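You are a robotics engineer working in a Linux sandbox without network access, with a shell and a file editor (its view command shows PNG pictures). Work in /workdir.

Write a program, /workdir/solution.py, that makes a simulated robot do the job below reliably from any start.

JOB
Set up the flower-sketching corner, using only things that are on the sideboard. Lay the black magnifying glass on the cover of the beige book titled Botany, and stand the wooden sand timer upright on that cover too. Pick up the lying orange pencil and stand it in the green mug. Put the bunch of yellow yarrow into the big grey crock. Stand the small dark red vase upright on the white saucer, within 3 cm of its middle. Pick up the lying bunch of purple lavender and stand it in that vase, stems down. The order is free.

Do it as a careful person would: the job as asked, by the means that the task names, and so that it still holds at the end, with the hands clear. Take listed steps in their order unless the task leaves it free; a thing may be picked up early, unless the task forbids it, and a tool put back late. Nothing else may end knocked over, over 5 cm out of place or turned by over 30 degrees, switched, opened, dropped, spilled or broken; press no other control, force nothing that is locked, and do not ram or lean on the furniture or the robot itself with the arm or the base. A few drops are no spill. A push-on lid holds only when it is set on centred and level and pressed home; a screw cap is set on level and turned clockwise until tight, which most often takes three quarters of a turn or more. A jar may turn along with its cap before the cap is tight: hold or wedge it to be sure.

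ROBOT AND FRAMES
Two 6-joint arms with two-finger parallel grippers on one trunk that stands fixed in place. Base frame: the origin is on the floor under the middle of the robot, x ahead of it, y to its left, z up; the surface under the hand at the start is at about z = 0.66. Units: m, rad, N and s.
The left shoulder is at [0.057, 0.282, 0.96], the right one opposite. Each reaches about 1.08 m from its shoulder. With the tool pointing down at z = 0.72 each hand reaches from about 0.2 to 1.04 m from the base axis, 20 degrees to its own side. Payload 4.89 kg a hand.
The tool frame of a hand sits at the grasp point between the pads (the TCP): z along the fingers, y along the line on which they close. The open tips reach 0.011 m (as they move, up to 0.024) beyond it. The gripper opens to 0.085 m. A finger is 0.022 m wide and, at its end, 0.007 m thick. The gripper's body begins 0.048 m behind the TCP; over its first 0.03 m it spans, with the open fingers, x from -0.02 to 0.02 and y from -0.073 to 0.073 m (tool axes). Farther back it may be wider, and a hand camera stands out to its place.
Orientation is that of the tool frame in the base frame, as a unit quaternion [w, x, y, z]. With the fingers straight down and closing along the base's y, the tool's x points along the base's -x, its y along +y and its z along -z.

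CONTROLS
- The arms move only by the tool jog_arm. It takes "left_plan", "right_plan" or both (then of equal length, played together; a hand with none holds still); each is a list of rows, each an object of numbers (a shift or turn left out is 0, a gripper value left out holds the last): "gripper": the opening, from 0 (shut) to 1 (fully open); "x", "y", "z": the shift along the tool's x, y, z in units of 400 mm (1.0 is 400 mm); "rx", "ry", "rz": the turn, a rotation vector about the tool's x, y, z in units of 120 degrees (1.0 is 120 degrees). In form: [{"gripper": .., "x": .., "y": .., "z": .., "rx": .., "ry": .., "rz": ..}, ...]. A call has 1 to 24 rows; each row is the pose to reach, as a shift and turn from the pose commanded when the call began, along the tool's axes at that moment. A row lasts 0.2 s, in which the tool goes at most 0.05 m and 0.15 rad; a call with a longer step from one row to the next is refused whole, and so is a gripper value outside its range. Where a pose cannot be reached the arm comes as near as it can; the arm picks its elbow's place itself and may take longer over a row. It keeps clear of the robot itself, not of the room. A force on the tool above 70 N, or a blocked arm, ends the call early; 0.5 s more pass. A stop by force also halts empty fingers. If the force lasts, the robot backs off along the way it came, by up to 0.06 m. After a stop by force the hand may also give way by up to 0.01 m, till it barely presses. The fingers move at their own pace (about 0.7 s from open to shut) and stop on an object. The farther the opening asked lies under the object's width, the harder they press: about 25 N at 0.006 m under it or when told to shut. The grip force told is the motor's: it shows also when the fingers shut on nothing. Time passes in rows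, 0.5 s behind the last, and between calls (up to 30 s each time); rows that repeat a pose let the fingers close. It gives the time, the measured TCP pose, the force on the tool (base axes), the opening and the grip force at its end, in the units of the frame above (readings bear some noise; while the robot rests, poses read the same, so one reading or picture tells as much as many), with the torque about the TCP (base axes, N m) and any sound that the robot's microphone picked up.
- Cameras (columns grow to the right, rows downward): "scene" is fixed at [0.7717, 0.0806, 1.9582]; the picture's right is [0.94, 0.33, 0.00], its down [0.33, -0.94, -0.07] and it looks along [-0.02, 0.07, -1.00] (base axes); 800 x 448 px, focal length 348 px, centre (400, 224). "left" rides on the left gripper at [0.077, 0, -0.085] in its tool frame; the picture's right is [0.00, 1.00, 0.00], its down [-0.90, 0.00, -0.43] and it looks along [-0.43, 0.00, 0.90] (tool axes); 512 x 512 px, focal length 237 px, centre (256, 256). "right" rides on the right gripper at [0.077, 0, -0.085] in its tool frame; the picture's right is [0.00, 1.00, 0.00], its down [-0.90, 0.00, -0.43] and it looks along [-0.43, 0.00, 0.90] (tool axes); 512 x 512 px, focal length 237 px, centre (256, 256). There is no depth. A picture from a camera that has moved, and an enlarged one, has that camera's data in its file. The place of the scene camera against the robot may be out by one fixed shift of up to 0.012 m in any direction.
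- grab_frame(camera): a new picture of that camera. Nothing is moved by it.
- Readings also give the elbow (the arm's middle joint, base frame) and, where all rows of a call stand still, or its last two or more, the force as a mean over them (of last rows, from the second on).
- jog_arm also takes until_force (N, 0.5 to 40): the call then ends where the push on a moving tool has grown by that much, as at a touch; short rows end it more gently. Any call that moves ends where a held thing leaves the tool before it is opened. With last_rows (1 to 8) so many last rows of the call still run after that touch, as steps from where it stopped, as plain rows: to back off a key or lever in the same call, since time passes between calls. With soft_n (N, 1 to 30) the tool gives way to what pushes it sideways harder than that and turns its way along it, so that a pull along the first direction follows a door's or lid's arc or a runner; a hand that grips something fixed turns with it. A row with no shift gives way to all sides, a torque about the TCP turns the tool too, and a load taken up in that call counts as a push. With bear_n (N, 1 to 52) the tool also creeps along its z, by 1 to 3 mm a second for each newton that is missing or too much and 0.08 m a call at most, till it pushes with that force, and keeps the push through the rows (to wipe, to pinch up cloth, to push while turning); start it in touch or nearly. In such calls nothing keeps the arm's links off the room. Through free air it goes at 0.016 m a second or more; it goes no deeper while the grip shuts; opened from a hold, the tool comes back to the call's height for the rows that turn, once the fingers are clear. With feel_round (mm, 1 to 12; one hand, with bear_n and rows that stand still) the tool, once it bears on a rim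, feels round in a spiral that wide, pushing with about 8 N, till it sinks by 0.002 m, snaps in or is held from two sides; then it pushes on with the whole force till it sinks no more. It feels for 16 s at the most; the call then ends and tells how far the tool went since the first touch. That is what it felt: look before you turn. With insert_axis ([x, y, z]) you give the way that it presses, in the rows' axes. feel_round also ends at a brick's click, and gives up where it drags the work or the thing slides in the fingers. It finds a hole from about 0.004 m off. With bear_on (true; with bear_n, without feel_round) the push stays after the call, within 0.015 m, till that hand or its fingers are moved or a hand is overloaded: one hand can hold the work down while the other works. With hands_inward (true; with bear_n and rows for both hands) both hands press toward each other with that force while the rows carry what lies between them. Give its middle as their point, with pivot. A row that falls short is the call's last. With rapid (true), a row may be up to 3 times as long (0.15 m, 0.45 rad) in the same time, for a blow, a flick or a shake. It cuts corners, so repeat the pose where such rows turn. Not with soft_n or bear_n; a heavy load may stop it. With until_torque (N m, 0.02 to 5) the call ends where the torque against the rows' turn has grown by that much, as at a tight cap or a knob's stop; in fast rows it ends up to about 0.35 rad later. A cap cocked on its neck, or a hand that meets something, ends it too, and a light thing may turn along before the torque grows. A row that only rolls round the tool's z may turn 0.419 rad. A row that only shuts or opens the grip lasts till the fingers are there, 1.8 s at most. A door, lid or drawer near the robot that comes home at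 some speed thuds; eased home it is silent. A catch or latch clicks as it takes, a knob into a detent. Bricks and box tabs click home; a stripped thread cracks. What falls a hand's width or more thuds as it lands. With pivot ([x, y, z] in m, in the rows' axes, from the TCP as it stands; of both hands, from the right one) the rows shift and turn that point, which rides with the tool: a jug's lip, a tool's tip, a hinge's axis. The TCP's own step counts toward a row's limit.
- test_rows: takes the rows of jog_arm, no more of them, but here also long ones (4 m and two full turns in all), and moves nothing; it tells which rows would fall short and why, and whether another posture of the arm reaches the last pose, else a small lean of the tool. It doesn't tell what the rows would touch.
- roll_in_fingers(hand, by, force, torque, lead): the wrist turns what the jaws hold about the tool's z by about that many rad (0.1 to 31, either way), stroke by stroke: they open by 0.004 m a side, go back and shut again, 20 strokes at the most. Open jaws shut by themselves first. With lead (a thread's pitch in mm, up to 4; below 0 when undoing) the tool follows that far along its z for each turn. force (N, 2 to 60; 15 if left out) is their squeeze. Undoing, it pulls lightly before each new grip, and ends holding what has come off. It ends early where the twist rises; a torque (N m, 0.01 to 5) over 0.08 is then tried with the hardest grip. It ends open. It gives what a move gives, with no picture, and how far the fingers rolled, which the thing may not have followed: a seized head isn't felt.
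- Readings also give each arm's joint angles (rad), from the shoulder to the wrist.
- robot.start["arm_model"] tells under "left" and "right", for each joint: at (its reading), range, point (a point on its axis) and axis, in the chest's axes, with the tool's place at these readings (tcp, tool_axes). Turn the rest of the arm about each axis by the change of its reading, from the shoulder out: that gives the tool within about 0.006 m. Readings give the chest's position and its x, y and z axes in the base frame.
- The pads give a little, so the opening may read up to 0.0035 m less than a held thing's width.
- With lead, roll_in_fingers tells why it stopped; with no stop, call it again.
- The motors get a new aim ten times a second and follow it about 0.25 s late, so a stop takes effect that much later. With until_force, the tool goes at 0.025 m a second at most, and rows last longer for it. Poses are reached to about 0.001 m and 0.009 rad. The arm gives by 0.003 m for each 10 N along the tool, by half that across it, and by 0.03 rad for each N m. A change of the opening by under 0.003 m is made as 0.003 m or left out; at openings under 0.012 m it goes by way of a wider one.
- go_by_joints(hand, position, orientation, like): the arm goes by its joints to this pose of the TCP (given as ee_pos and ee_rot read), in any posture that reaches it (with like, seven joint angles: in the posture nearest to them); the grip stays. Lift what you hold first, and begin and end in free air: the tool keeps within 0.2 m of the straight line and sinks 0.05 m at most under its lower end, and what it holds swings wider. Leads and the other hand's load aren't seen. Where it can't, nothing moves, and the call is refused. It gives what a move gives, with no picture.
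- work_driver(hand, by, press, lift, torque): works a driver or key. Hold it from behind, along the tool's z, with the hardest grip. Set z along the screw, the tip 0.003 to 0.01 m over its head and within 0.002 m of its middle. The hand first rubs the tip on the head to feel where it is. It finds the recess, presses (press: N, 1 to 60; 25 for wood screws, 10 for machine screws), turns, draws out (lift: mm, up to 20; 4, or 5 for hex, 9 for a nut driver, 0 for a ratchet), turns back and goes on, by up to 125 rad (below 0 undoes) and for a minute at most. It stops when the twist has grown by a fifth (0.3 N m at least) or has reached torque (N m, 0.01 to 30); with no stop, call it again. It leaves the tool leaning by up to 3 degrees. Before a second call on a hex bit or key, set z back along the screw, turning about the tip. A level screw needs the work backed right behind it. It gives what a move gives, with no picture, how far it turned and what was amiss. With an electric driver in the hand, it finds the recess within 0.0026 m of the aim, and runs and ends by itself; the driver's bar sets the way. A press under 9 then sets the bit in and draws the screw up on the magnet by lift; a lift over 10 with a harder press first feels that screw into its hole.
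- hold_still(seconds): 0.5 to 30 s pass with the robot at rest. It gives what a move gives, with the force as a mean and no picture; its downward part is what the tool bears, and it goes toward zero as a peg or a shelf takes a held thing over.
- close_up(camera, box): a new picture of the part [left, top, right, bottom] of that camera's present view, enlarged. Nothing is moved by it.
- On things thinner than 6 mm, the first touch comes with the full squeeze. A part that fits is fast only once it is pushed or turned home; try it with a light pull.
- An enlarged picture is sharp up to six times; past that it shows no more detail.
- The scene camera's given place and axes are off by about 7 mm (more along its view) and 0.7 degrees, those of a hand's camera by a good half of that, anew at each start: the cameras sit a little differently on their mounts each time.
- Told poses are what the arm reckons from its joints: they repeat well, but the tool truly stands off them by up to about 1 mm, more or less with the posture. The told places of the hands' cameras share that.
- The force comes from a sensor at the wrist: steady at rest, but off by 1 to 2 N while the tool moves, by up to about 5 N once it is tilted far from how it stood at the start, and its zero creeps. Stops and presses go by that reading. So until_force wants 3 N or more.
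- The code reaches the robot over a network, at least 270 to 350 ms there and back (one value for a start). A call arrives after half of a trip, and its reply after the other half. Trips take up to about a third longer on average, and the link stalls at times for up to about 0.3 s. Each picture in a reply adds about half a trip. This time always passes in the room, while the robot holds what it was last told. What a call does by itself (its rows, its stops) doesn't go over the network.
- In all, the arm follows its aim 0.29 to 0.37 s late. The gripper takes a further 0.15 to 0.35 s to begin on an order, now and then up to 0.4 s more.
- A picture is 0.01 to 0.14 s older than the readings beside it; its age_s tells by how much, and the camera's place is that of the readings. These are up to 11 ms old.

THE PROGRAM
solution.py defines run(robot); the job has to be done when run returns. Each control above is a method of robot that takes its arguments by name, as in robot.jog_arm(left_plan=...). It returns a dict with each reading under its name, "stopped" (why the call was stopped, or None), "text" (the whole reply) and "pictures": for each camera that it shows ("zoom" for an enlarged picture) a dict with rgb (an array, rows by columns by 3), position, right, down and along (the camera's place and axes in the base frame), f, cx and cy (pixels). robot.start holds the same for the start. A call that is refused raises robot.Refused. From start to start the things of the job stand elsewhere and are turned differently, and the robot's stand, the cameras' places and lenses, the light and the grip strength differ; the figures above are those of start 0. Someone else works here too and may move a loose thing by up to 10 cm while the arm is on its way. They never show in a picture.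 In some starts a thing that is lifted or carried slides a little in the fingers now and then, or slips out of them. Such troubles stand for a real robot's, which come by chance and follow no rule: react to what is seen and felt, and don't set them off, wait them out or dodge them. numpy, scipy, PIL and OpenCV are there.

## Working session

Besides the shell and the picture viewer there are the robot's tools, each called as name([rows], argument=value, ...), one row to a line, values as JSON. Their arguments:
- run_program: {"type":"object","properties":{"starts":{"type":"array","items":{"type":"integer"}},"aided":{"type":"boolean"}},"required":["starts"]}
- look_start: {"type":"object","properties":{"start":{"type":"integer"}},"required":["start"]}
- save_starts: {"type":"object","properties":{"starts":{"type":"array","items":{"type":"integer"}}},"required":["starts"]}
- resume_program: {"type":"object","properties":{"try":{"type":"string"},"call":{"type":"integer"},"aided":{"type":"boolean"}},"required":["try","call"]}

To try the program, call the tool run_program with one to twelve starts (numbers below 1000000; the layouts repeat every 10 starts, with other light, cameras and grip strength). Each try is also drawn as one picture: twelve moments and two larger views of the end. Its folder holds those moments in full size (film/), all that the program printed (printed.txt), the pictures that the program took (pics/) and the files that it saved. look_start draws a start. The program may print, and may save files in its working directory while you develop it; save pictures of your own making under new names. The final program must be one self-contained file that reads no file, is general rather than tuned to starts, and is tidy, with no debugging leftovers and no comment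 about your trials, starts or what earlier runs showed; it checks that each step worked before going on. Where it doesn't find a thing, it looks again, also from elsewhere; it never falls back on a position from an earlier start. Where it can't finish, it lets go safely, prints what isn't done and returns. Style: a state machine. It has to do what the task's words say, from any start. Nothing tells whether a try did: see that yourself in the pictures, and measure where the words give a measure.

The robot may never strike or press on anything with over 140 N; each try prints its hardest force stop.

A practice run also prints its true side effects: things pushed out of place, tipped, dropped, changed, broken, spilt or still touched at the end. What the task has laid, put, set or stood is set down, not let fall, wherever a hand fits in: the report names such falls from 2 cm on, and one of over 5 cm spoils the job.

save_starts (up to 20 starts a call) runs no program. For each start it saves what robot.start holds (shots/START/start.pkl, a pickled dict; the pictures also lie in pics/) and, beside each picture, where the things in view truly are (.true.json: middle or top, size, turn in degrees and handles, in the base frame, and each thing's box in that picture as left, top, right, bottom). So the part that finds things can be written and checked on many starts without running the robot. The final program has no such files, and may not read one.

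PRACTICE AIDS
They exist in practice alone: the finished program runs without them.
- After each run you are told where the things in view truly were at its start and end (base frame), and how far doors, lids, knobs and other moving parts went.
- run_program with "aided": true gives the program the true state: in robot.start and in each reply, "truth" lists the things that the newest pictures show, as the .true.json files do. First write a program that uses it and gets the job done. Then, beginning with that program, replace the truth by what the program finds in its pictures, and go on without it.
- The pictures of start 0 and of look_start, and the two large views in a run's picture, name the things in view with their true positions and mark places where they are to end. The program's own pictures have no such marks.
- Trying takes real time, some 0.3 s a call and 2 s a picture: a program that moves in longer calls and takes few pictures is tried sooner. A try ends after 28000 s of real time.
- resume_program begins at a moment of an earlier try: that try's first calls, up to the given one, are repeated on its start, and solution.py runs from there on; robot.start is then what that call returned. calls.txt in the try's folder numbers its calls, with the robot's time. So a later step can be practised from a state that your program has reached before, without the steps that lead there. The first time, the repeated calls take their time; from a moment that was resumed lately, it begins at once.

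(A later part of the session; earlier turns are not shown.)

```bash
cd /workdir && cat src/20_plan.py src/30_view.py
```

```text
# ---------------------------------------------------------------- free space

@dataclass
class Board:
    """The sideboard's top: a point on its back edge, the way to the wall, and its extent."""
    origin: np.ndarray
    inward: np.ndarray
    depth: float
    ends: tuple
    z: float

    @property
    def along(self):
        return np.cross(UP, self.inward)

    def local(self, points):
        offset = np.asarray(points)[..., :2] - self.origin[:2]
        return offset @ self.along[:2], offset @ self.inward[:2]

    def point(self, u, v, height=0.0):
        return at_height(self.origin + u * self.along + v * self.inward, self.z + height)

    def covers(self, points, border=0.0):
        u, v = self.local(points)
        return (u > self.ends[0] + border) & (u < self.ends[1] - border) & (v > border - self.depth) & (v < -border)


WALL_GAP = 0.024            # between the sideboard's back edge and the wall


class Space:
    """Tells how much room one arm, with what it holds, has in given postures.

    Obstacles are upright tubes (x, y, inner radius, outer radius, top); solid ones have a negative inner radius.
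    """

    def __init__(self, board, tubes, arm, other_q, opening, load=None):
        self.board, self.arm = board, arm
        self.tubes = np.reshape(tubes, (-1, 5))
        fingers, hand = finger_balls(opening), hand_balls(opening)
        load = np.zeros((0, 4)) if load is None else load
        self.tool = np.vstack([hand, fingers, load])
        self.body = len(hand)
        other = ARMS[1 - ARMS.index(arm)]
        chain, spread = arm_chain(other, other_q), hand_balls(FULL_OPENING)
        centres, radii = link_balls(other, chain)
        spread = np.vstack([spread[:7], (0, -0.045, -0.03, 0.05), (0, 0.045, -0.03, 0.05)])
        self.other = np.vstack([centres[0], spread[:, :3] @ chain["R"][0].T + chain["p"][0]])
        self.other_radii = np.concatenate([radii, spread[:, 3]])

    def _room(self, centres, radii):
        """Each ball's distance from the wall and the things on the sideboard."""
        room = WALL_GAP - self.board.local(centres)[1] - radii
        if len(self.tubes):
            x, y, inner, outer, top = self.tubes.T
            low = centres[..., 2] - radii < top.max() + 0.06
            near = centres[low]
            out = np.hypot(near[:, :1] - x, near[:, 1:2] - y)
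            aside, above = np.maximum(out - outer, inner - out), near[:, 2:] - top
            distance = np.hypot(np.maximum(aside, 0), np.maximum(above, 0)) + np.minimum(np.maximum(aside, above), 0)
            room[low] = np.minimum(room[low], distance.min(axis=1) - np.broadcast_to(radii, low.shape)[low])
        return room

    @staticmethod
    def _apart(a, a_radii, b, b_radii):
        square = (a ** 2).sum(-1)[..., None] + (b ** 2).sum(-1)[..., None, :] - 2 * a @ np.swapaxes(b, -1, -2)
        return (np.sqrt(np.maximum(square, 0)) - a_radii[:, None] - b_radii).min(axis=(-1, -2))

    def hand_room(self, p, R, touching=False):
        """Room of the hand alone. When touching, the pads and the load may meet the top."""
        centres, radii = np.einsum("nij,mj->nmi", R, self.tool[:, :3]) + p[:, None], self.tool[:, 3]
        height = centres[..., 2] - radii - self.board.z
        height = height[:, :self.body] + 0.006 if touching else height
        room = np.minimum(self._room(centres, radii), beam_distance(centres) - radii - 0.01)
        return np.minimum(room.min(axis=1), height.min(axis=1)), centres

    def room(self, q, touching=False):
        """The least distance from anything, for each row of joint angles."""
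        q = np.atleast_2d(q)
        valid = ~np.isnan(q).any(axis=1)
        result = np.full(len(q), -1.0)
        if not valid.any():
            return result
        chain = arm_chain(self.arm, q[valid])
        room, tool = self.hand_room(chain["p"], chain["R"], touching)
        links, radii = link_balls(self.arm, chain)
        moving, sizes = links[:, BASE_BALLS:], radii[BASE_BALLS:]
        outer = np.concatenate([links[:, MID_BALLS + 4:], tool], axis=1)
        outer_radii = np.concatenate([radii[MID_BALLS + 4:], self.tool[:, 3]])
        result[valid] = np.min([
            room, self._room(moving, sizes).min(axis=1) - 0.008,
            (moving[..., 2] - sizes).min(axis=1) - self.board.z - 0.01,
            (beam_distance(moving) - sizes).min(axis=1) - 0.01,
            self._apart(outer, outer_radii, links[:, :INNER_BALLS], radii[:INNER_BALLS]) - 0.005,
            self._apart(tool, self.tool[:, 3], links[:, INNER_BALLS:MID_BALLS], radii[INNER_BALLS:MID_BALLS]),
            self._apart(moving, sizes, self.other, self.other_radii) - 0.025,
            self._apart(tool, self.tool[:, 3], self.other, self.other_radii) - 0.025], axis=0)
        return result

    def track(self, poses, flip, touching=False):
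        """Joint angles along the poses and the least room on the way; no room where a joint would jump."""
        q = joints_for(self.arm, poses, flip)
        if np.isnan(q).any() or (len(q) > 1 and np.abs(np.diff(q, axis=0)).max() > 0.35):
            return q, -1.0
        return q, float(self.room(q, touching).min())

    def route(self, start, goal, rng, upright=None, margin=0.02):
        """Corners of a free way in joint space, or None. Upright is a tool direction that has to keep pointing up."""
        ends = np.array([start, goal])
        end_room = self.room(ends) - 0.002
        end_points = arm_chain(self.arm, ends)["p"]

        def free(a, b):
            q = joint_line(a, b, 0.025)
            chain = arm_chain(self.arm, q)
            away = np.linalg.norm(chain["p"][:, None] - end_points, axis=2)
            needed = np.minimum(margin, (end_room + 0.2 * np.maximum(away - 0.02, 0)).min(axis=1))
            if upright is not None and (chain["R"] @ upright)[:, 2].min() < 0.96:
                return False
            if a[4] * b[4] < 0 and not flip_allowed(chain["p"]):
                return False
            if not self._over_board(chain["p"]).all():
                return False
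            return all((self.room(q[k::4]) >= needed[k::4]).all() for k in range(min(4, len(q))))

        if free(start, goal):
            return [start, goal]
        trees = [[(start, None)], [(goal, None)]]
        for attempt in range(260):
            grown, other = trees[attempt % 2], trees[1 - attempt % 2]
            via = self._sample(ends, attempt, rng, upright)
            if via is None or self.room(via)[0] < margin:
                continue
            joined = [self._connect(tree, via, free) for tree in (grown, other)]
            if all(joined):
                return shortened(branch(trees[0])[::-1] + branch(trees[1])[1:], free)
        return None

    def _over_board(self, points):
        """Keeps the hand away from the parts of the room that were not looked at."""
        u, v = self.board.local(points)
        near = (u > self.board.ends[0] - 0.05) & (u < self.board.ends[1] - 0.1) & (v > -self.board.depth - 0.15)
        return (near | (points[:, 2] > 1.05) | (np.hypot(points[:, 0], points[:, 1]) < 0.62)) & (points[:, 0] > 0.1)

    def _sample(self, ends, attempt, rng, upright):
        """A posture to try as a corner: first straight above the ends, then ever farther afield."""
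        if attempt < 6:
            q = ends[attempt % 2]
            pose = tool_poses(self.arm, q)[0]
            pose = pose.shifted((0.07 * UP - 0.03 * self.board.inward) * (1 + attempt // 2))
        elif upright is not None or attempt % 3 == 0:
            q = ends[rng.integers(2)]
            a, b = arm_chain(self.arm, ends)["p"]
            place = a + rng.random() * (b - a) + rng.normal(0, 0.07, 3) + rng.uniform(0, 0.2) * UP
            pose = Pose(place, turn(UP * rng.normal(0, 0.8)) @ tool_poses(self.arm, q)[0].R)
        else:
            q = ends[0] + rng.random(6) * (ends[1] - ends[0]) + rng.normal(0, 0.2 + attempt / 500, 6)
            q = np.clip(q - [0, rng.uniform(0, 0.4), 0, 0, 0, 0], JOINT_LOW, JOINT_HIGH)
            same_posture = ends[0, 4] * ends[1, 4] > 0
            return None if abs(q[4]) < 0.4 or (same_posture and q[4] * ends[0, 4] < 0) else q
        q = joints_for(self.arm, [pose], np.sign(q[4]))[0]
        return None if np.isnan(q).any() else q

    @staticmethod
    def _connect(tree, via, free):
        for node in sorted(tree, key=lambda node: np.abs(node[0] - via).sum())[:3]:
            if free(node[0], via):
                tree.append((via, node))
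                return True
        return False


def flip_allowed(points):
    """A change of the wrist's posture has to keep the tool near the straight line and not let it sink."""
    straight = np.linspace(points[0], points[-1], len(points))
    return (np.linalg.norm(points - straight, axis=1).max() < 0.18
            and points[:, 2].min() > min(points[0, 2], points[-1, 2]) - 0.04)


def branch(tree):
    corners, node = [], tree[-1]
    while node:
        corners.append(node[0])
        node = node[1]
    return corners


def shortened(corners, free):
    kept, index = [corners[0]], 0
    while index < len(corners) - 1:
        index = next(k for k in range(len(corners) - 1, index, -1) if k == index + 1 or free(corners[index], corners[k]))
        kept.append(corners[index])
    return kept


# ---------------------------------------------------------------- pictures

CAMERA_MOUNT = Pose(np.array([0.077, 0.0, -0.085]), axes([-0.4305, 0.0, 0.9026], np.array([0.0, 1.0, 0.0])))


@dataclass
class View:
    """A picture, the pose of its camera (x right, y down, z ahead) and the pixels that the robot leaves free."""
    camera: str
    rgb: np.ndarray
    pose: Pose
    f: float
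    centre: np.ndarray
    free: np.ndarray = None

    @classmethod
    def of(cls, camera, picture):
        R = axes(picture["along"], np.asarray(picture["right"], float))
        return cls(camera, np.asarray(picture["rgb"], np.uint8), Pose(np.asarray(picture["position"], float), R),
                   float(picture["f"]), np.array([picture["cx"], picture["cy"]]) - 0.5)

    @property
    def size(self):
        return np.array(self.rgb.shape[1::-1])

    def pixels(self, points):
        local = (np.asarray(points) - self.pose.p) @ self.pose.R
        return self.centre + self.f * local[..., :2] / np.maximum(local[..., 2:], 1e-4)

    def rays(self, pixels):
        flat = (np.asarray(pixels, float) - self.centre) / self.f
        return np.concatenate([flat, np.ones_like(flat[..., :1])], axis=-1) @ self.pose.R.T

    def on_plane(self, pixels, z):
        rays = self.rays(pixels)
        return self.pose.p + rays * (z - self.pose.p[2]) / np.minimum(rays[..., 2:], -1e-6)

    def grain(self, point):
        """The size of a pixel at that point."""
        return float((point - self.pose.p) @ self.pose.R[:, 2]) / self.f

    def corrected(self, error):
        return replace(self, pose=self.pose @ Pose(error[:3], turn(error[3:])))

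    def hide(self, centres, radii):
        """Marks what these balls cover as not free."""
        rays = unit(self.rays(np.dstack(np.meshgrid(*(np.arange(1.5, n, 4) for n in self.size)))))
        offset = centres - self.pose.p
        distance = np.linalg.norm(offset, axis=1)
        outside = distance > radii * 1.1
        limit = np.sqrt(distance[outside] ** 2 - radii[outside] ** 2)
        free = ~(rays @ offset[outside].T > limit).any(axis=2)
        free = cv2.resize(free.astype(np.uint8), tuple(map(int, self.size)), interpolation=cv2.INTER_NEAREST) > 0
        self.free = free if self.free is None else self.free & free

    def sample(self, points, image=None):
        """The picture's values at an array (rows, columns, 3) of points, and where they can be trusted."""
        where = np.clip(self.pixels(points), -10, 5000).astype(np.float32)
        image = self.rgb.astype(np.float32) if image is None else image
        values = cv2.remap(image, where, None, cv2.INTER_LINEAR, borderMode=cv2.BORDER_REPLICATE)
        return values, cv2.remap(self.free.astype(np.uint8), where, None, cv2.INTER_NEAREST) > 0

    def flat(self, grid, z):
        """The picture as seen from straight above, true to scale at height z."""
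        image = self.rgb.astype(np.float32)
        coarser = grid.step / max(self.grain(at_height(grid.middle, z)), 1e-4)
        if coarser > 1.4:
            image = cv2.GaussianBlur(image, (0, 0), 0.4 * min(coarser, 6))
        return self.sample(grid.points(z), image)


@dataclass
class Grid:
    """A level raster; its columns run along the direction `across`."""
    middle: np.ndarray
    half: tuple
    step: float
    across: np.ndarray = field(default_factory=lambda: heading(0.0))

    @property
    def shape(self):
        return tuple(2 * int(h / self.step) + 1 for h in self.half[::-1])

    def place(self, column, row, z):
        column, row = (np.asarray(k, float)[..., None] - n // 2 for k, n in zip((column, row), self.shape[::-1]))
        return at_height(self.middle, z) + self.step * (column * self.across + row * np.cross(UP, self.across))

    def points(self, z):
        return self.place(*np.meshgrid(np.arange(self.shape[1]), np.arange(self.shape[0])), z)


def blur(image, sigma):
    return cv2.GaussianBlur(image.astype(np.float32), (0, 0), sigma)


def channels(rgb):
    return rgb[..., 0], rgb[..., 1], rgb[..., 2]


def ramp(values, low, high):
    """Rises from 0 at low to 1 at high."""
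    return np.clip((values - low) / (high - low), 0, 1).astype(np.float32)


def saturation(rgb):
    return (rgb.max(axis=-1) - rgb.min(axis=-1)) / (rgb.max(axis=-1) + 4)


def yellowness(rgb):
    """0 for red, 1 for yellow, more for green; shade and white glare leave it unchanged."""
    r, g, b = channels(rgb)
    return np.clip((g - b) / np.maximum(r - b, 12), -1, 2)


def is_wood(rgb):
    r, g, _ = channels(rgb)
    return (saturation(rgb) > 0.52) & (r > 1.3 * g) & (r > 45) & (yellowness(rgb) > 0.1)


# ---------------------------------------------------------------- the sideboard and the cameras' mounts

SURFACE_HEIGHT = 0.66


def find_board(views, z):
    """Fits a rectangle to the wooden top; its far long side is the one at the wall."""
    grid = Grid(np.array([0.45, 0.1, z]), (0.9, 1.3), 0.004)
    flats = [view.flat(grid, z) for view in views]
    wood = np.sum([is_wood(rgb) & seen for rgb, seen in flats], axis=0)
    other = np.sum([~is_wood(rgb) & seen for rgb, seen in flats], axis=0)
    labels, count = ndimage.label(ndimage.binary_opening((wood > 0) & (wood >= 0.5 * other), iterations=3))
    if count == 0:
        raise Setback("the sideboard is not in view")
    top = labels == 1 + np.argmax(np.bincount(labels.ravel())[1:])
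    points = grid.points(z)
    bare = ndimage.binary_dilation((wood == 0) & (other > 0), iterations=3)
    edge = points[top & ~ndimage.binary_erosion(top) & bare]
    angles = np.radians(np.arange(-89, 90, 0.25))
    counts = [np.bincount(np.maximum((edge @ heading(a) - 0.35) / 0.008, 0).astype(int), minlength=2)[1:] for a in angles]
    best = int(np.argmax([np.convolve(c, [1, 2, 1]).max() for c in counts]))
    inward = heading(angles[best])
    far = np.percentile(points[top] @ inward, 99) + 0.005
    for width in (0.025, 0.012, 0.007):
        line = edge[np.abs(edge @ inward - far) < width]
        if len(line) < 40:
            raise Setback("the sideboard's back edge is not in view")
        normal = np.linalg.svd(line - line.mean(axis=0), full_matrices=False)[2][1]
        inward = unit(at_height(normal * np.sign(normal @ inward), 0))
        far = float(np.median(line @ inward))
    u, v = points[top] @ np.cross(UP, inward), points[top] @ inward - far
    rows = np.bincount((np.maximum(-v, 0) / 0.008).astype(int))
    depth = 0.008 * (1 + np.flatnonzero(rows > 0.45 * np.median(rows[:40]))[-1])
    ends = np.percentile(u, [0.1, 99.9]) + [-0.005, 0.005]
    return Board(at_height(inward * (far + 0.002), z), inward, depth, tuple(ends), z)


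def board_grid(board, step, border=0.0):
    half = ((board.ends[1] - board.ends[0]) / 2 + border, board.depth / 2 + border)
    return Grid(board.point(np.mean(board.ends), -board.depth / 2), half, step, -board.along)


def wood_grain(view, grid, z):
    """The fine pattern of the top, and where there is nothing but that."""
    rgb, seen = view.flat(grid, z)
    tone = np.log(rgb[..., 1] + 20)
    sharp = np.linalg.norm(grid.points(z) - view.pose.p, axis=2) < 0.85
    plain = is_wood(blur(rgb, 1)) & (np.abs(blur(tone, 1) - blur(tone, 8)) < 0.25)
    return blur(tone, 1) - blur(tone, 5), ndimage.binary_erosion(seen & sharp & plain, iterations=4)


def grain_matches(first, second, grid, z, reach):
    """Pairs of points at which two views show the same patch of grain, with the weight matrix of each pair."""
    (a, a_good), (b, b_good), half = first, second, 18
    usable = cv2.erode((a_good & b_good).astype(np.uint8), np.ones((2 * half + 1,) * 2), borderValue=0)
    found = []
    for row in range(half + reach, a.shape[0] - half - reach, 14):
        for column in range(half + reach, a.shape[1] - half - reach, 24):
            if not usable[row, column]:
                continue
            patch = a[row - half:row + half + 1, column - half:column + half + 1]
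            area = b[row - half - reach:row + half + reach + 1, column - half - reach:column + half + reach + 1]
            score = cv2.matchTemplate(area, patch, cv2.TM_CCOEFF_NORMED)
            j, i = np.unravel_index(np.argmax(score[1:-1, 1:-1]), (2 * reach - 1,) * 2)
            peak = score[j:j + 3, i:i + 3]
            slope = np.array([peak[1, 2] - peak[1, 0], peak[2, 1] - peak[0, 1]]) / 2
            twist = (peak[0, 0] + peak[2, 2] - peak[0, 2] - peak[2, 0]) / 4
            bend = -np.array([[peak[1] @ [1, -2, 1], twist], [twist, peak[:, 1] @ [1, -2, 1]]])
            strength, direction = (part[..., -1] for part in np.linalg.eigh(bend))
            shift = direction * (slope @ direction) / max(strength, 1e-6)
            if peak[1, 1] > 0.7 and np.linalg.norm(shift) < 0.8:
                to = np.array([column + i + 1 - reach, row + j + 1 - reach]) + shift
                normal = grid.place(*direction, 0) - grid.place(0, 0, 0)
                found.append((grid.place(column, row, z), grid.place(*to, z), unit(normal)))
    return np.reshape(found, (-1, 3, 3))


def calibrate(views, board):
    """Finds how each camera truly sits, and the top's height, such that the wood's grain agrees in all views."""
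    cameras = sorted({view.camera for view in views})
    spread = np.concatenate([[0.015] * 3 + [0.015] * 3 if c == "scene" else [0.004] * 3 + [0.007] * 3 for c in cameras] + [[0.002]])
    state, grid = np.zeros(len(spread)), board_grid(board, 0.0015)

    def placed(x):
        return [view.corrected(x[6 * cameras.index(view.camera):][:6]) for view in views]

    def misfit(x):
        now, z = placed(x), board.z + x[-1]
        parts = [np.sum((now[i].on_plane(a, z) - now[j].on_plane(b, z)) * normal, axis=1) / 0.0007
                 for i, j, a, b, normal in pairs]
        return np.concatenate([part / (1 + part ** 2) ** 0.375 for part in parts] + [x / spread])

    for reach in (14, 6, 3):
        now, z, pairs = placed(state), board.z + state[-1], []
        grains = [wood_grain(view, grid, z) for view in now]
        for i in range(len(views)):
            for j in range(i):
                found = grain_matches(grains[i], grains[j], grid, z, reach)
                if len(found):
                    pairs.append((i, j, now[i].pixels(found[:, 0]), now[j].pixels(found[:, 1]), found[:, 2]))
        state = least_squares(misfit, state, x_scale=spread, max_nfev=25).x
    return {camera: state[6 * k:6 * k + 6] for k, camera in enumerate(cameras)}, board.z + state[-1]
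```

```bash
cd /workdir && cat src/50_rig.py dev/mk.sh dev/job.sh dev/explore_lib.py dev/t2.py
```

```text
# ---------------------------------------------------------------- the robot

class Rig:
    """The robot's controls in terms of poses in the base frame."""

    def __init__(self, robot):
        self.robot, self.reading = robot, robot.start
        self.aim = {arm: self.pose(arm) for arm in ARMS}
        self.camera_error = {}

    def pose(self, arm):
        rotation = Rotation.from_quat(np.roll(self.reading[arm + "_ee_rot"], -1))
        return Pose(np.array(self.reading[arm + "_ee_pos"], float), rotation.as_matrix())

    def joints(self, arm):
        return np.delete(np.array(self.reading[arm + "_joint angles"], float), 2)

    def opening(self, arm):
        return float(self.reading[arm + "_opening"])

    def squeeze(self, arm):
        return float(self.reading[arm + "_grasp_force"])

    def force(self, arm):
        return np.array(self.reading[arm + "_ft_force"], float)

    def _jog(self, arm, rows, **options):
        self.reading = self.robot.jog_arm(**{arm + "_plan": rows}, **options)
        if self.reading["stopped"]:
            self.aim[arm] = self.pose(arm)
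        return self.reading["stopped"]

    def follow(self, arm, poses, **options):
        """Goes through the poses, one row each. Returns why it stopped early, or None."""
        for first in range(0, len(poses), 24):
            steps = [self.aim[arm].inverse() @ pose for pose in poses[first:first + 24]]
            rows = [np.append(s.p / 0.4, Rotation.from_matrix(s.R).as_rotvec() / np.radians(120)) for s in steps]
            stopped = self._jog(arm, [dict(zip(("x", "y", "z", "rx", "ry", "rz"), row.tolist())) for row in rows], **options)
            if stopped:
                return stopped
            self.aim[arm] = poses[first + len(steps) - 1]
            if np.linalg.norm(self.aim[arm].p - self.pose(arm).p) > 0.02:
                self.aim[arm] = self.pose(arm)
                return "the arm fell short"
        return None

    def move(self, arm, pose, pace=0.025, **options):
        return self.follow(arm, self.aim[arm].line_to(pose, pace, 3 * pace), **options)

    def travel(self, arm, corners, pace):
        """Follows a route in joint space; pace is the longest step of a row."""
        for a, b in zip(corners, corners[1:]):
            if a[4] * b[4] < 0:
                stopped = self._change_posture(arm, b)
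            else:
                stopped = self.follow(arm, paced(self.aim[arm], tool_poses(arm, joint_line(a, b, 0.004)), pace))
            if stopped or np.abs(self.joints(arm) - b).max() > 0.15:
                return stopped or "the arm took another posture"
        return None

    def _change_posture(self, arm, q):
        pose = tool_poses(arm, q)[0]
        try:
            self.reading = self.robot.go_by_joints(
                hand=arm, position=pose.p.tolist(), like=np.insert(q, 2, 0.0).tolist(),
                orientation=np.roll(Rotation.from_matrix(pose.R).as_quat(), 1).tolist())
        except self.robot.Refused as refusal:
            return str(refusal)
        self.aim[arm] = self.pose(arm) if self.reading["stopped"] else pose
        return self.reading["stopped"]

    def set_opening(self, arm, width):
        return self._jog(arm, [{"gripper": float(np.clip(width / FULL_OPENING, 0, 1))}])

    def rest(self, seconds=0.5):
        self.reading = self.robot.hold_still(seconds=seconds)

    def balls(self, arm):
        """Centres and radii of balls that cover this arm as it stands, its camera last."""
        centres, radii = link_balls(arm, arm_chain(arm, self.joints(arm)))
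        hand = np.vstack([finger_balls(self.opening(arm)) + [0, 0, 0, 0.004], hand_balls(self.opening(arm))])
        return np.vstack([centres[0], self.pose(arm).apply(hand[:, :3])]), np.concatenate([radii, hand[:, 3]])

    def view_of(self, camera, picture):
        view = View.of(camera, picture).corrected(self.camera_error.get(camera, np.zeros(6)))
        for arm in ARMS:
            centres, radii = self.balls(arm)
            if arm == camera:
                ahead = (centres - view.pose.p) @ view.pose.R[:, 2] > 0.015
                view.hide(centres[ahead], radii[ahead])
            else:
                view.hide(centres, radii + 0.012)
        beam = [(x, y, 0.77) for x in np.arange(-0.11, 0.13, 0.047) for y in np.arange(-0.53, 0.54, 0.053)]
        view.hide(np.array(beam), np.full(len(beam), 0.045))
        return view

    def look(self, camera):
        return self.view_of(camera, self.robot.grab_frame(camera=camera)["pictures"][camera])

    def look_closely(self, view, points):
        """An enlarged picture of the part of a present view that holds the points."""
        pixels = view.pixels(points)
        low, high = pixels.min(axis=0), pixels.max(axis=0)
        half = np.clip(((high - low) / view.size).max(), 1 / 6, 1) * view.size / 2
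        middle = np.clip((low + high) / 2, half, view.size - half)
        box = np.round(np.concatenate([middle - half, middle + half])).astype(int).tolist()
        return self.view_of(view.camera, self.robot.close_up(camera=view.camera, box=box)["pictures"]["zoom"])


def paced(start, poses, pace):
    """Picks rows from closely spaced poses, so that the tool speeds up and slows down gently."""
    steps = [a.inverse() @ b for a, b in zip([start] + poses, poses)]
    way = np.cumsum([max(np.linalg.norm(s.p), Rotation.from_matrix(s.R).magnitude() / 3) for s in steps]) / pace
    count = int(way[-1]) + 2
    speeds = np.minimum(1, 0.5 * np.minimum(np.arange(1, count + 1), np.arange(count, 0, -1)))
    rows = np.searchsorted(way, np.cumsum(speeds) / speeds.sum() * way[-1] - 1e-9)
    return [poses[k] for k in np.minimum(rows, len(poses) - 1)]


#!/bin/bash
cd /workdir; cat src/*.py > dev/core.py; [ -n "$1" ] && cat dev/core.py "$@" > solution.py; true
#!/bin/bash
# usage: job.sh body.py  -> builds an exploring solution.py
cat src/00_head.py src/10_kin.py src/20_plan.py > dev/core.py
cat dev/core.py dev/explore_lib.py $1 > solution.py
import pickle, time
_LOG=open('log.txt','w')
def print(*a): _LOG.write(' '.join(map(str,a))+'\n'); _LOG.flush()
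np.set_printoptions(precision=4,suppress=True,linewidth=160)
CAM=Pose(np.array([.077,0,-.085]),axes([-.4305,0,.9026],np.array([0,1.,0])))
def things(r):
    t=r['truth']; t=t['things'] if isinstance(t,dict) else t
    return {x['name']:x for x in t}
class X:
    def __init__(s,robot):
        s.r=robot; s.last=robot.start; s.log=[]; s.rng=np.random.default_rng(0); s.T=things(robot.start)
        t=s.T['pencil']; ev=heading(np.radians(t['yaw'])); s.board=Board(at_height(np.array(t['centre'])+.41*ev,.66),ev,.49,(-.755,.755),.66); s.load={a:None for a in ARMS}; s.cmd={a:s.pose(a) for a in ARMS}
    def C(s,n): t=s.T[n]; return np.array(t.get('centre',t.get('top')))
    def tubes(s,skip=()):
        out=[]
        for n,r,top in (('stoneware crock',.097,.9),('glazed vase',.035,.772),('sand timer',.018,.742),('mug',.06,.77),('botany book',.14,.70),('saucer',.06,.68)):
            if n in s.T and n not in skip: out.append((*s.C(n)[:2],-1,r,top))
        return out
    def q(s,a): return np.delete(s.last[a+'_joint angles'],2)
    def pose(s,a): return Pose(np.array(s.last[a+'_ee_pos']),Rotation.from_quat(s.last[a+'_ee_rot'],scalar_first=True).as_matrix())
    def space(s,a,skip=(),opening=None): return Space(s.board,s.tubes(skip),a,s.q(ARMS[1-ARMS.index(a)]),s.last[a+'_opening'] if opening is None else opening,s.load[a])
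    def note(s,a,tag,goal=None):
        l=s.last
        if 'truth' in l: s.T.update(things(l))
        odd=[x for x in l['text'].split('\n') if not x.startswith(('left','right','chest','time_s'))]
        if odd: print('ODD',odd)
        print(tag,a,'p',s.pose(a).p,'err',None if goal is None else s.pose(a).p-goal.p,'stop',l['stopped'],'t',l['time_s'],'F',l[a+'_ft_force'],'open',l[a+'_opening'],l[a+'_grasp_force'],list(l.get('pictures',{})))
    def follow(s,a,poses,g=None,**kw):
        while poses:
            inv=s.cmd[a].inverse(); rows=[]
            for P in poses[:24]:
                d=inv@P; r=dict(zip('xyz',map(float,d.p/.4))); r.update(zip(('rx','ry','rz'),map(float,Rotation.from_matrix(d.R).as_rotvec()/np.radians(120))))
                if g is not None: r['gripper']=g/.085
                rows.append(r)
            s.last=s.r.jog_arm(**{a+'_plan':rows},**kw); goal=poses[:24][-1]; poses=poses[24:]
            s.cmd[a]=s.pose(a) if s.last['stopped'] else goal
            if s.last['stopped']: break
        s.note(a,'jog',goal)
    def line(s,a,P,step=.03,**kw): s.follow(a,s.cmd[a].line_to(P,step,.12),**kw)
    def grip(s,a,g): s.last=s.r.jog_arm(**{a+'_plan':[{'gripper':g/.085}]}); s.note(a,'grip')
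    def go(s,a,q,skip=()):
        t=time.time(); way=s.space(a,skip).route(s.q(a),q,s.rng)
        print('route',None if way is None else len(way),round(time.time()-t,2))
        if way is None: return False
        for A,B in zip(way,way[1:]):
            P=tool_poses(a,B)[0]
            if A[4]*B[4]<0:
                s.last=s.r.go_by_joints(hand=a,position=P.p.tolist(),orientation=Rotation.from_matrix(P.R).as_quat(scalar_first=True).tolist(),like=np.insert(B,2,0).tolist()); s.cmd[a]=P; s.note(a,'gbj',P)
            else:
                ps=tool_poses(a,np.linspace(A,B,200)); keep=[s.cmd[a]]
                for k,Q in enumerate(ps):
                    d=keep[-1].inverse()@Q
                    if np.linalg.norm(d.p)>.04 or Rotation.from_matrix(d.R).magnitude()>.115 or k==199: keep.append(Q)
                s.follow(a,keep[1:])
            print('  qerr',s.q(a)-B)
        return True
    def best(s,a,poses,skip=(),need=.02):
        sp=s.space(a,skip); c=[]
        for f in (1,-1):
            q=joints_for(a,poses,f); room=sp.room(q)
            c+=[(np.abs(qq-s.q(a)).sum()-20*min(r,.05),tuple(qq)) for qq,r in zip(q,room) if r>need]
        for _,q in sorted(c)[:4]:
            if s.go(a,np.array(q),skip): return True
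        print('NO WAY',len(c)); return False
    def look(s,a,P,elev,dist,half,tag,azs=None):
        poses=[]
        for az in (np.arange(0,6.28,.26) if azs is None else azs):
            al=heading(az)*np.cos(elev)-UP*np.sin(elev)
            for roll in np.arange(0,6.28,.785):
                poses.append(Pose(P-al*dist,turn(al*roll)@axes(al,np.cross(al,UP)))@CAM.inverse())
        if s.best(a,poses): s.zoom(a,P,half,tag)
    def zoom(s,cam,P,half,tag):
        r=s.r.grab_frame(camera=cam); pic=r['pictures'][cam]
        v=np.array(P)-pic['position']; d=v@pic['along']; x=pic['cx']+pic['f']*(v@pic['right'])/d; y=pic['cy']+pic['f']*(v@pic['down'])/d
        h=half*pic['f']/d; Hh,W=pic['rgb'].shape[:2]
        box=[int(max(0,x-h)),int(max(0,y-h)),int(min(W,x+h)),int(min(Hh,y+h))]
        t=time.time(); r=s.r.close_up(camera=cam,box=box); z=r['pictures']['zoom']
        if 'truth' in r: s.T.update(things(r))
        print(tag,box,z['rgb'].shape,z['f'],z['cx'],z['cy'],list(r),round(time.time()-t,1))
        s.log.append((tag,pic,z,dict(s.T))); pickle.dump(s.log,open('log.pkl','wb'))

def which(robot):
    import glob
    for f in glob.glob('/workdir/shots/*/start.pkl'):
        if pickle.load(open(f,'rb'))['left_ee_pos']==robot.start['left_ee_pos']: return int(f.split('/')[-2])
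import sys; sys.path.insert(0,'dev')
from core import *
import pickle,time,json
np.set_printoptions(precision=4,suppress=True,linewidth=160)
class R: pass
for s in range(20):
    r=R(); r.start=pickle.load(open(f'shots/{s}/start.pkl','rb')); rig=Rig(r); t0=time.time()
    views=[rig.view_of(c,p) for c,p in r.start['pictures'].items()]
    b=find_board(views,.66)
    T={t['name']:t for c in ('scene','left','right') for t in json.load(open(f'shots/{s}/pics/000_{c}.true.json'))['things']}
    u,v=b.local(T['pencil']['centre'])
    print(s,round(np.degrees(azimuth(b.inward)),2),'v',round(v,4),'depth',round(b.depth,3),'ends',np.array(b.ends)-u,round(time.time()-t0,2))
    if s==4:
        cv2.imwrite('dev/o.png',np.hstack([np.where(v.free[...,None],v.rgb,v.rgb//2+[0,0,120])[:448] for v in views]).astype('u1')[...,::-1])
```

View /workdir/start0/pics/000_scene.png

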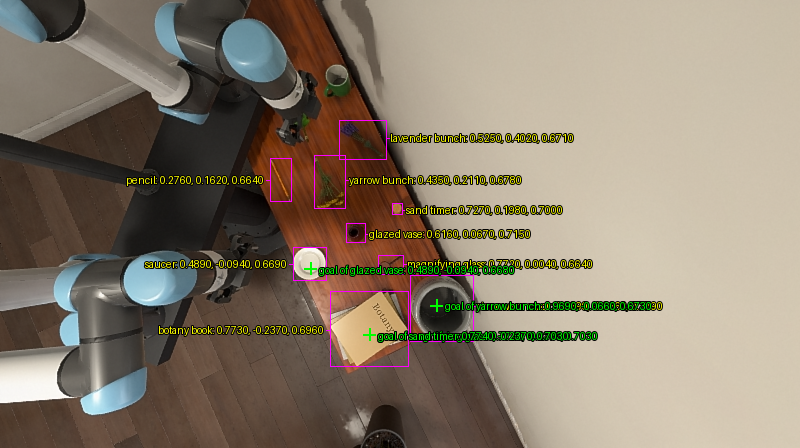

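```bash
cd /workdir && python -c "
import cv2,numpy as np
ims=[cv2.imread(f'shots/{s}/pics/000_{c}.png') for s in (0,5,7) for c in ('left','right')]
cv2.imwrite('dev/o.png',np.vstack([np.hstack(ims[0::2]),np.hstack(ims[1::2])]))
"; cat shots/0/pics/000_left.true.json | head -c 1500; cat dev/lst.py; ls runs/008_start2
```

```text
{"time_s": 0.0, "things": [{"name": "magnifying glass", "centre": [0.772, 0.004, 0.664], "size": [0.104, 0.046, 0.008], "yaw": 54.0, "tilt": 0, "foot_top_z": [0.66, 0.668], "box": [150, 264, 182, 286]}, {"name": "botany book", "centre": [0.773, -0.237, 0.696], "size": [0.171, 0.22, 0.008], "yaw": -36.0, "tilt": 0, "foot_top_z": [0.692, 0.7], "box": [33, 239, 128, 319]}, {"name": "sand timer", "centre": [0.727, 0.198, 0.7], "size": [0.034, 0.034, 0.081], "yaw": 89.0, "tilt": 0, "foot_top_z": [0.66, 0.741], "box": [221, 258, 235, 282]}, {"name": "pencil", "centre": [0.276, 0.162, 0.664], "size": [0.008, 0.007, 0.178], "yaw": 45.0, "tilt": 90, "foot_top_z": [0.66, 0.667], "box": [177, 38, 231, 111]}, {"name": "yarrow bunch", "centre": [0.435, 0.211, 0.678], "size": [0.21, 0.118, 0.038], "yaw": -49.0, "tilt": 1, "foot_top_z": [0.656, 0.699], "box": [187, 123, 263, 197]}, {"name": "stoneware crock", "centre": [0.969, -0.066, 0.779], "size": [0.192, 0.192, 0.238], "yaw": 126.0, "tilt": 0, "foot_top_z": [0.66, 0.898], "box": [97, 309, 178, 409]}, {"name": "glazed vase", "centre": [0.616, 0.067, 0.715], "size": [0.068, 0.068, 0.111], "yaw": 80.0, "tilt": 0, "foot_top_z": [0.66, 0.771], "box": [159, 219, 190, 249]}, {"name": "saucer", "centre": [0.489, -0.094, 0.669], "size": [0.12, 0.12, 0.018], "yaw": -133.0, "tilt": 0, "foot_top_z": [0.66, 0.678], "box": [82, 154, 132, 204]}, {"name": "lavender bunch", "centre": [0.525, 0.402, 0.671], "size": [0.207,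 0.053, 0.027], "yaw": 161.0, "timport pickle,sys,numpy as np,cv2,json
for s in range(20):
    d=pickle.load(open(f'shots/{s}/start.pkl','rb'))
    T={}
    for c in ('scene','left','right'):
        for t in json.load(open(f'shots/{s}/pics/000_{c}.true.json'))['things']: T[t['name']]=t
    print(s,d['left_ee_pos'],d['right_ee_pos'],d['chest position'],d['pictures']['scene']['position'],d['pictures']['scene']['f'],d['pictures']['left']['f'])
    if s<11 and s>1:
      for n,t in sorted(T.items()): print('   ',*[v for k,v in t.items() if k!='box'], [k for k in t if k not in('name','centre','size','yaw','tilt','foot_top_z','box')])
calls.txt
film
film.png
log.txt
pics
printed.txt
solution.py
```

View /workdir/dev/o.png

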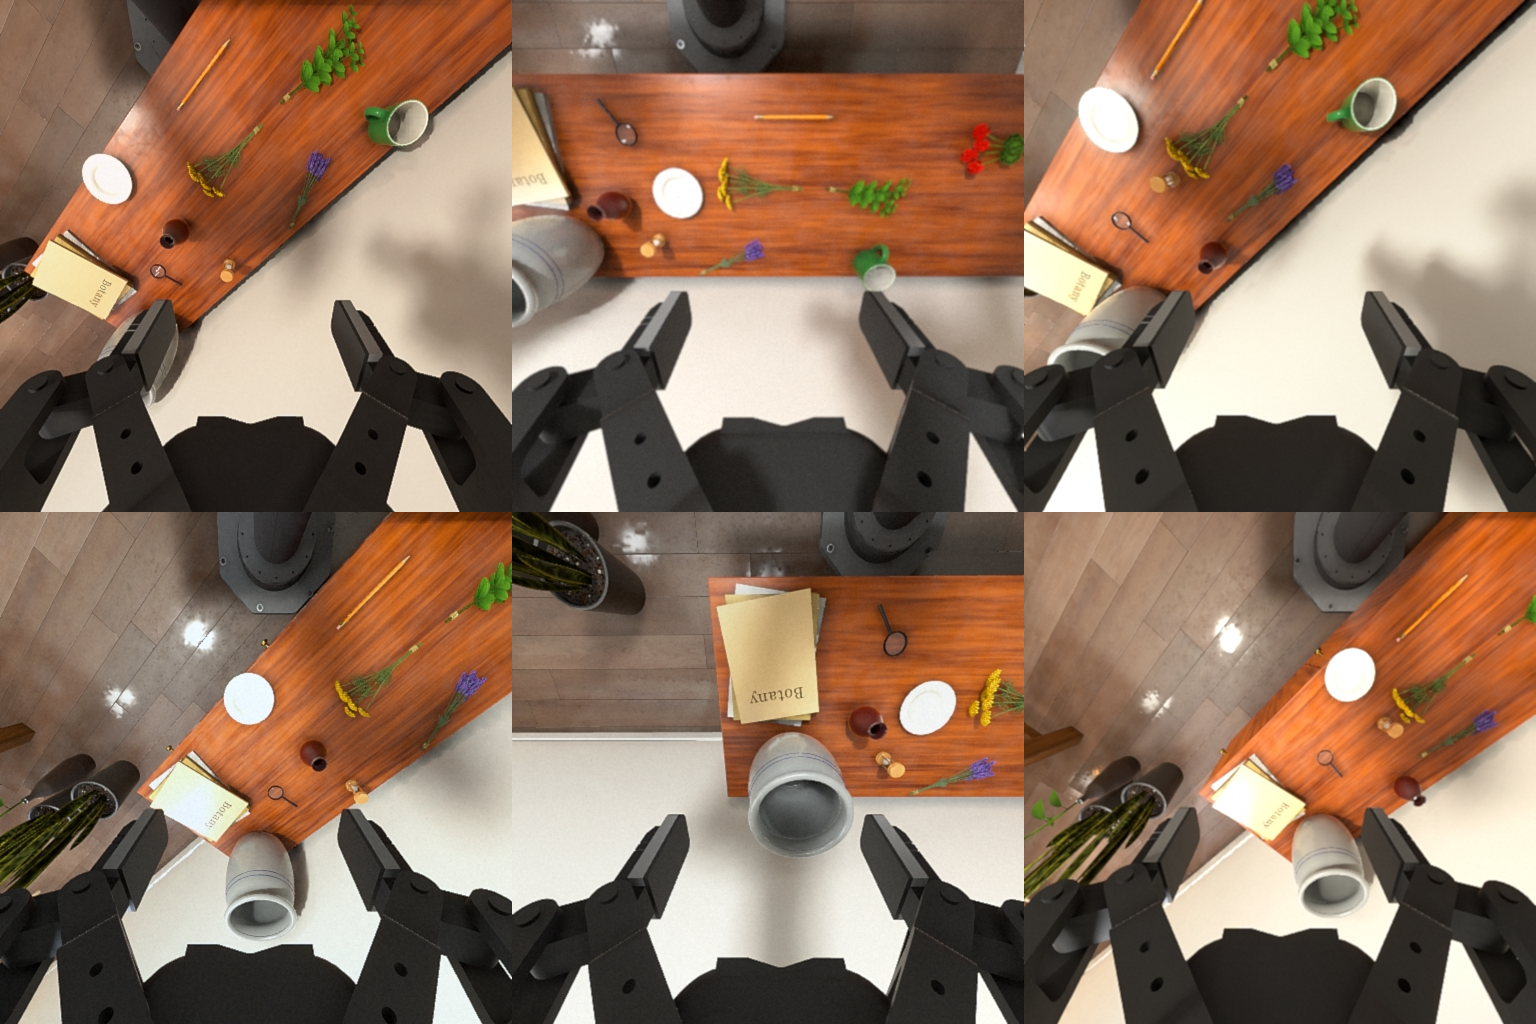

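```bash
cd /workdir && tail -42 runs/008_start2/solution.py; for r in 2 4 6; do echo == $r; grep -v "^jog\|^route\|qerr\|^gbj" runs/008_start$r/log.txt | cut -c1-230 | head -40; done
```

```text
            c+=[(np.abs(qq-s.q(a)).sum()-20*min(r,.05),tuple(qq)) for qq,r in zip(q,room) if r>need]
        for _,q in sorted(c)[:4]:
            if s.go(a,np.array(q),skip): return True
        print('NO WAY',len(c)); return False
    def look(s,a,P,elev,dist,half,tag,azs=None):
        poses=[]
        for az in (np.arange(0,6.28,.26) if azs is None else azs):
            al=heading(az)*np.cos(elev)-UP*np.sin(elev)
            for roll in np.arange(0,6.28,.785):
                poses.append(Pose(P-al*dist,turn(al*roll)@axes(al,np.cross(al,UP)))@CAM.inverse())
        if s.best(a,poses): s.zoom(a,P,half,tag)
    def zoom(s,cam,P,half,tag):
        r=s.r.grab_frame(camera=cam); pic=r['pictures'][cam]
        v=np.array(P)-pic['position']; d=v@pic['along']; x=pic['cx']+pic['f']*(v@pic['right'])/d; y=pic['cy']+pic['f']*(v@pic['down'])/d
        h=half*pic['f']/d; Hh,W=pic['rgb'].shape[:2]
        box=[int(max(0,x-h)),int(max(0,y-h)),int(min(W,x+h)),int(min(Hh,y+h))]
        t=time.time(); r=s.r.close_up(camera=cam,box=box); z=r['pictures']['zoom']
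        if 'truth' in r: s.T.update(things(r))
        print(tag,box,z['rgb'].shape,z['f'],z['cx'],z['cy'],list(r),round(time.time()-t,1))
        s.log.append((tag,pic,z,dict(s.T))); pickle.dump(s.log,open('log.pkl','wb'))

def which(robot):
    import glob
    for f in glob.glob('/workdir/shots/*/start.pkl'):
        if pickle.load(open(f,'rb'))['left_ee_pos']==robot.start['left_ee_pos']: return int(f.split('/')[-2])
def run(robot):
    h=X(robot); b=h.board; k=which(robot)
    def G(w):
        t=h.last['time_s']; h.last=robot.jog_arm(right_plan=[{'gripper':w/85}]); return f"{w}:{h.last['right_opening']*1000:.1f}/{h.last['right_grasp_force']:.1f}/{h.last['time_s']-t:.1f}"+('!' if h.last['stopped'] else '')
    def S(n): t=h.T[n]; return t['centre'],t['yaw'],t['tilt']
    cfg={2:((.115,27),(.05,21)),12:((.13,30),(.14,73)),4:((.17,48),(.16,79)),14:((.05,18),(.02,21)),6:((.085,30),(.10,54))}[k]
    h.line('left',h.pose('left').shifted([-.2,.05,.1]))
    for (n,L),(s,w) in zip((('lavender bunch',.207),('yarrow bunch',.21)),cfg):
        a=heading(np.radians(h.T[n]['yaw']))
        P=Pose(at_height(h.C(n)+(s-L/2)*a,.6855),axes(-UP,-a))
        G(min(85,w+15)); h.best('right',[P.shifted(.06*UP)],need=.01)
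        h.line('right',P,step=.01); out=[G(w)]
        while h.last['right_grasp_force']<1.5 and w>3: w-=3; out.append(G(w))
        print('##',n,s,*out,*S(n))
        for dz in (.05,.06,0.002):
            h.line('right',P.shifted(dz*UP)); print('## lift',dz,h.last['right_opening'],h.last['right_grasp_force'],*S(n))
        G(min(85,w+20)); h.line('right',P.shifted(.08*UP))
== 2
## lavender bunch 0.115 27:26.7/0.1/1.6 24:24.0/0.8/1.9 21:22.7/6.0/1.4 [0.582, 0.224, 0.671] -45.0 2
## lift 0.05 0.0227 5.6 [0.582, 0.224, 0.721] -45.0 2
## lift 0.06 0.0227 6.2 [0.583, 0.224, 0.731] -45.0 2
## lift 0.002 0.0227 6.3 [0.582, 0.224, 0.673] -45.0 2
## yarrow bunch 0.05 21:21.3/0.1/1.6 18:18.0/0.0/2.0 15:15.2/0.0/1.8 12:12.7/1.2/1.9 9:12.0/9.9/1.5 [0.471, 0.176, 0.678] -49.0 1
## lift 0.05 0.012 9.5 [0.47, 0.176, 0.727] -49.0 1
## lift 0.06 0.0125 12.2 [0.469, 0.172, 0.713] -52.0 23
ODD ['stopped in row 2 (right hand): the held thing left the tool; the commanded pose is now the measured one']
## lift 0.002 0.008 0.3 [0.477, 0.177, 0.682] -51.0 32
== 4
## lavender bunch 0.17 48:48.4/0.3/1.5 45:45.5/3.1/1.5 [0.518, 0.228, 0.671] -52.0 2
## lift 0.05 0.0445 0.0 [0.518, 0.227, 0.671] -51.0 2
## lift 0.06 0.0445 0.1 [0.518, 0.227, 0.671] -51.0 2
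## lift 0.002 0.0448 0.8 [0.518, 0.227, 0.673] -51.0 4
## yarrow bunch 0.16 79:79.2/0.1/1.5 76:76.9/1.2/1.7 73:74.9/4.7/1.3 [0.4, 0.176, 0.678] -49.0 1
## lift 0.05 0.0743 3.3 [0.401, 0.175, 0.726] -51.0 1
## lift 0.06 0.0743 4.0 [0.401, 0.175, 0.737] -51.0 1
## lift 0.002 0.0743 3.0 [0.401, 0.176, 0.678] -51.0 1
== 6
## lavender bunch 0.085 30:30.4/0.1/1.6 27:27.6/1.4/1.9 24:23.9/1.6/1.5 [0.535, 0.198, 0.671] 139.0 2
ODD ['stopped in row 2 (right hand): the held thing left the tool; the commanded pose is now the measured one']
## lift 0.05 0.0236 0.1 [0.538, 0.195, 0.671] 135.0 2
## lift 0.06 0.0236 0.0 [0.538, 0.195, 0.671] 135.0 2
## lift 0.002 0.0239 1.6 [0.537, 0.194, 0.672] 135.0 5
## yarrow bunch 0.1 54:54.3/0.1/1.5 51:51.7/0.1/1.9 48:49.6/2.6/1.8 [0.4, 0.176, 0.678] -49.0 1
ODD ['stopped in row 2 (right hand): the held thing left the tool; the commanded pose is now the measured one']
## lift 0.05 0.0481 0.0 [0.394, 0.169, 0.678] -40.0 1
## lift 0.06 0.0481 0.0 [0.394, 0.169, 0.678] -40.0 1
## lift 0.002 0.0485 0.9 [0.394, 0.168, 0.678] -39.0 1
```

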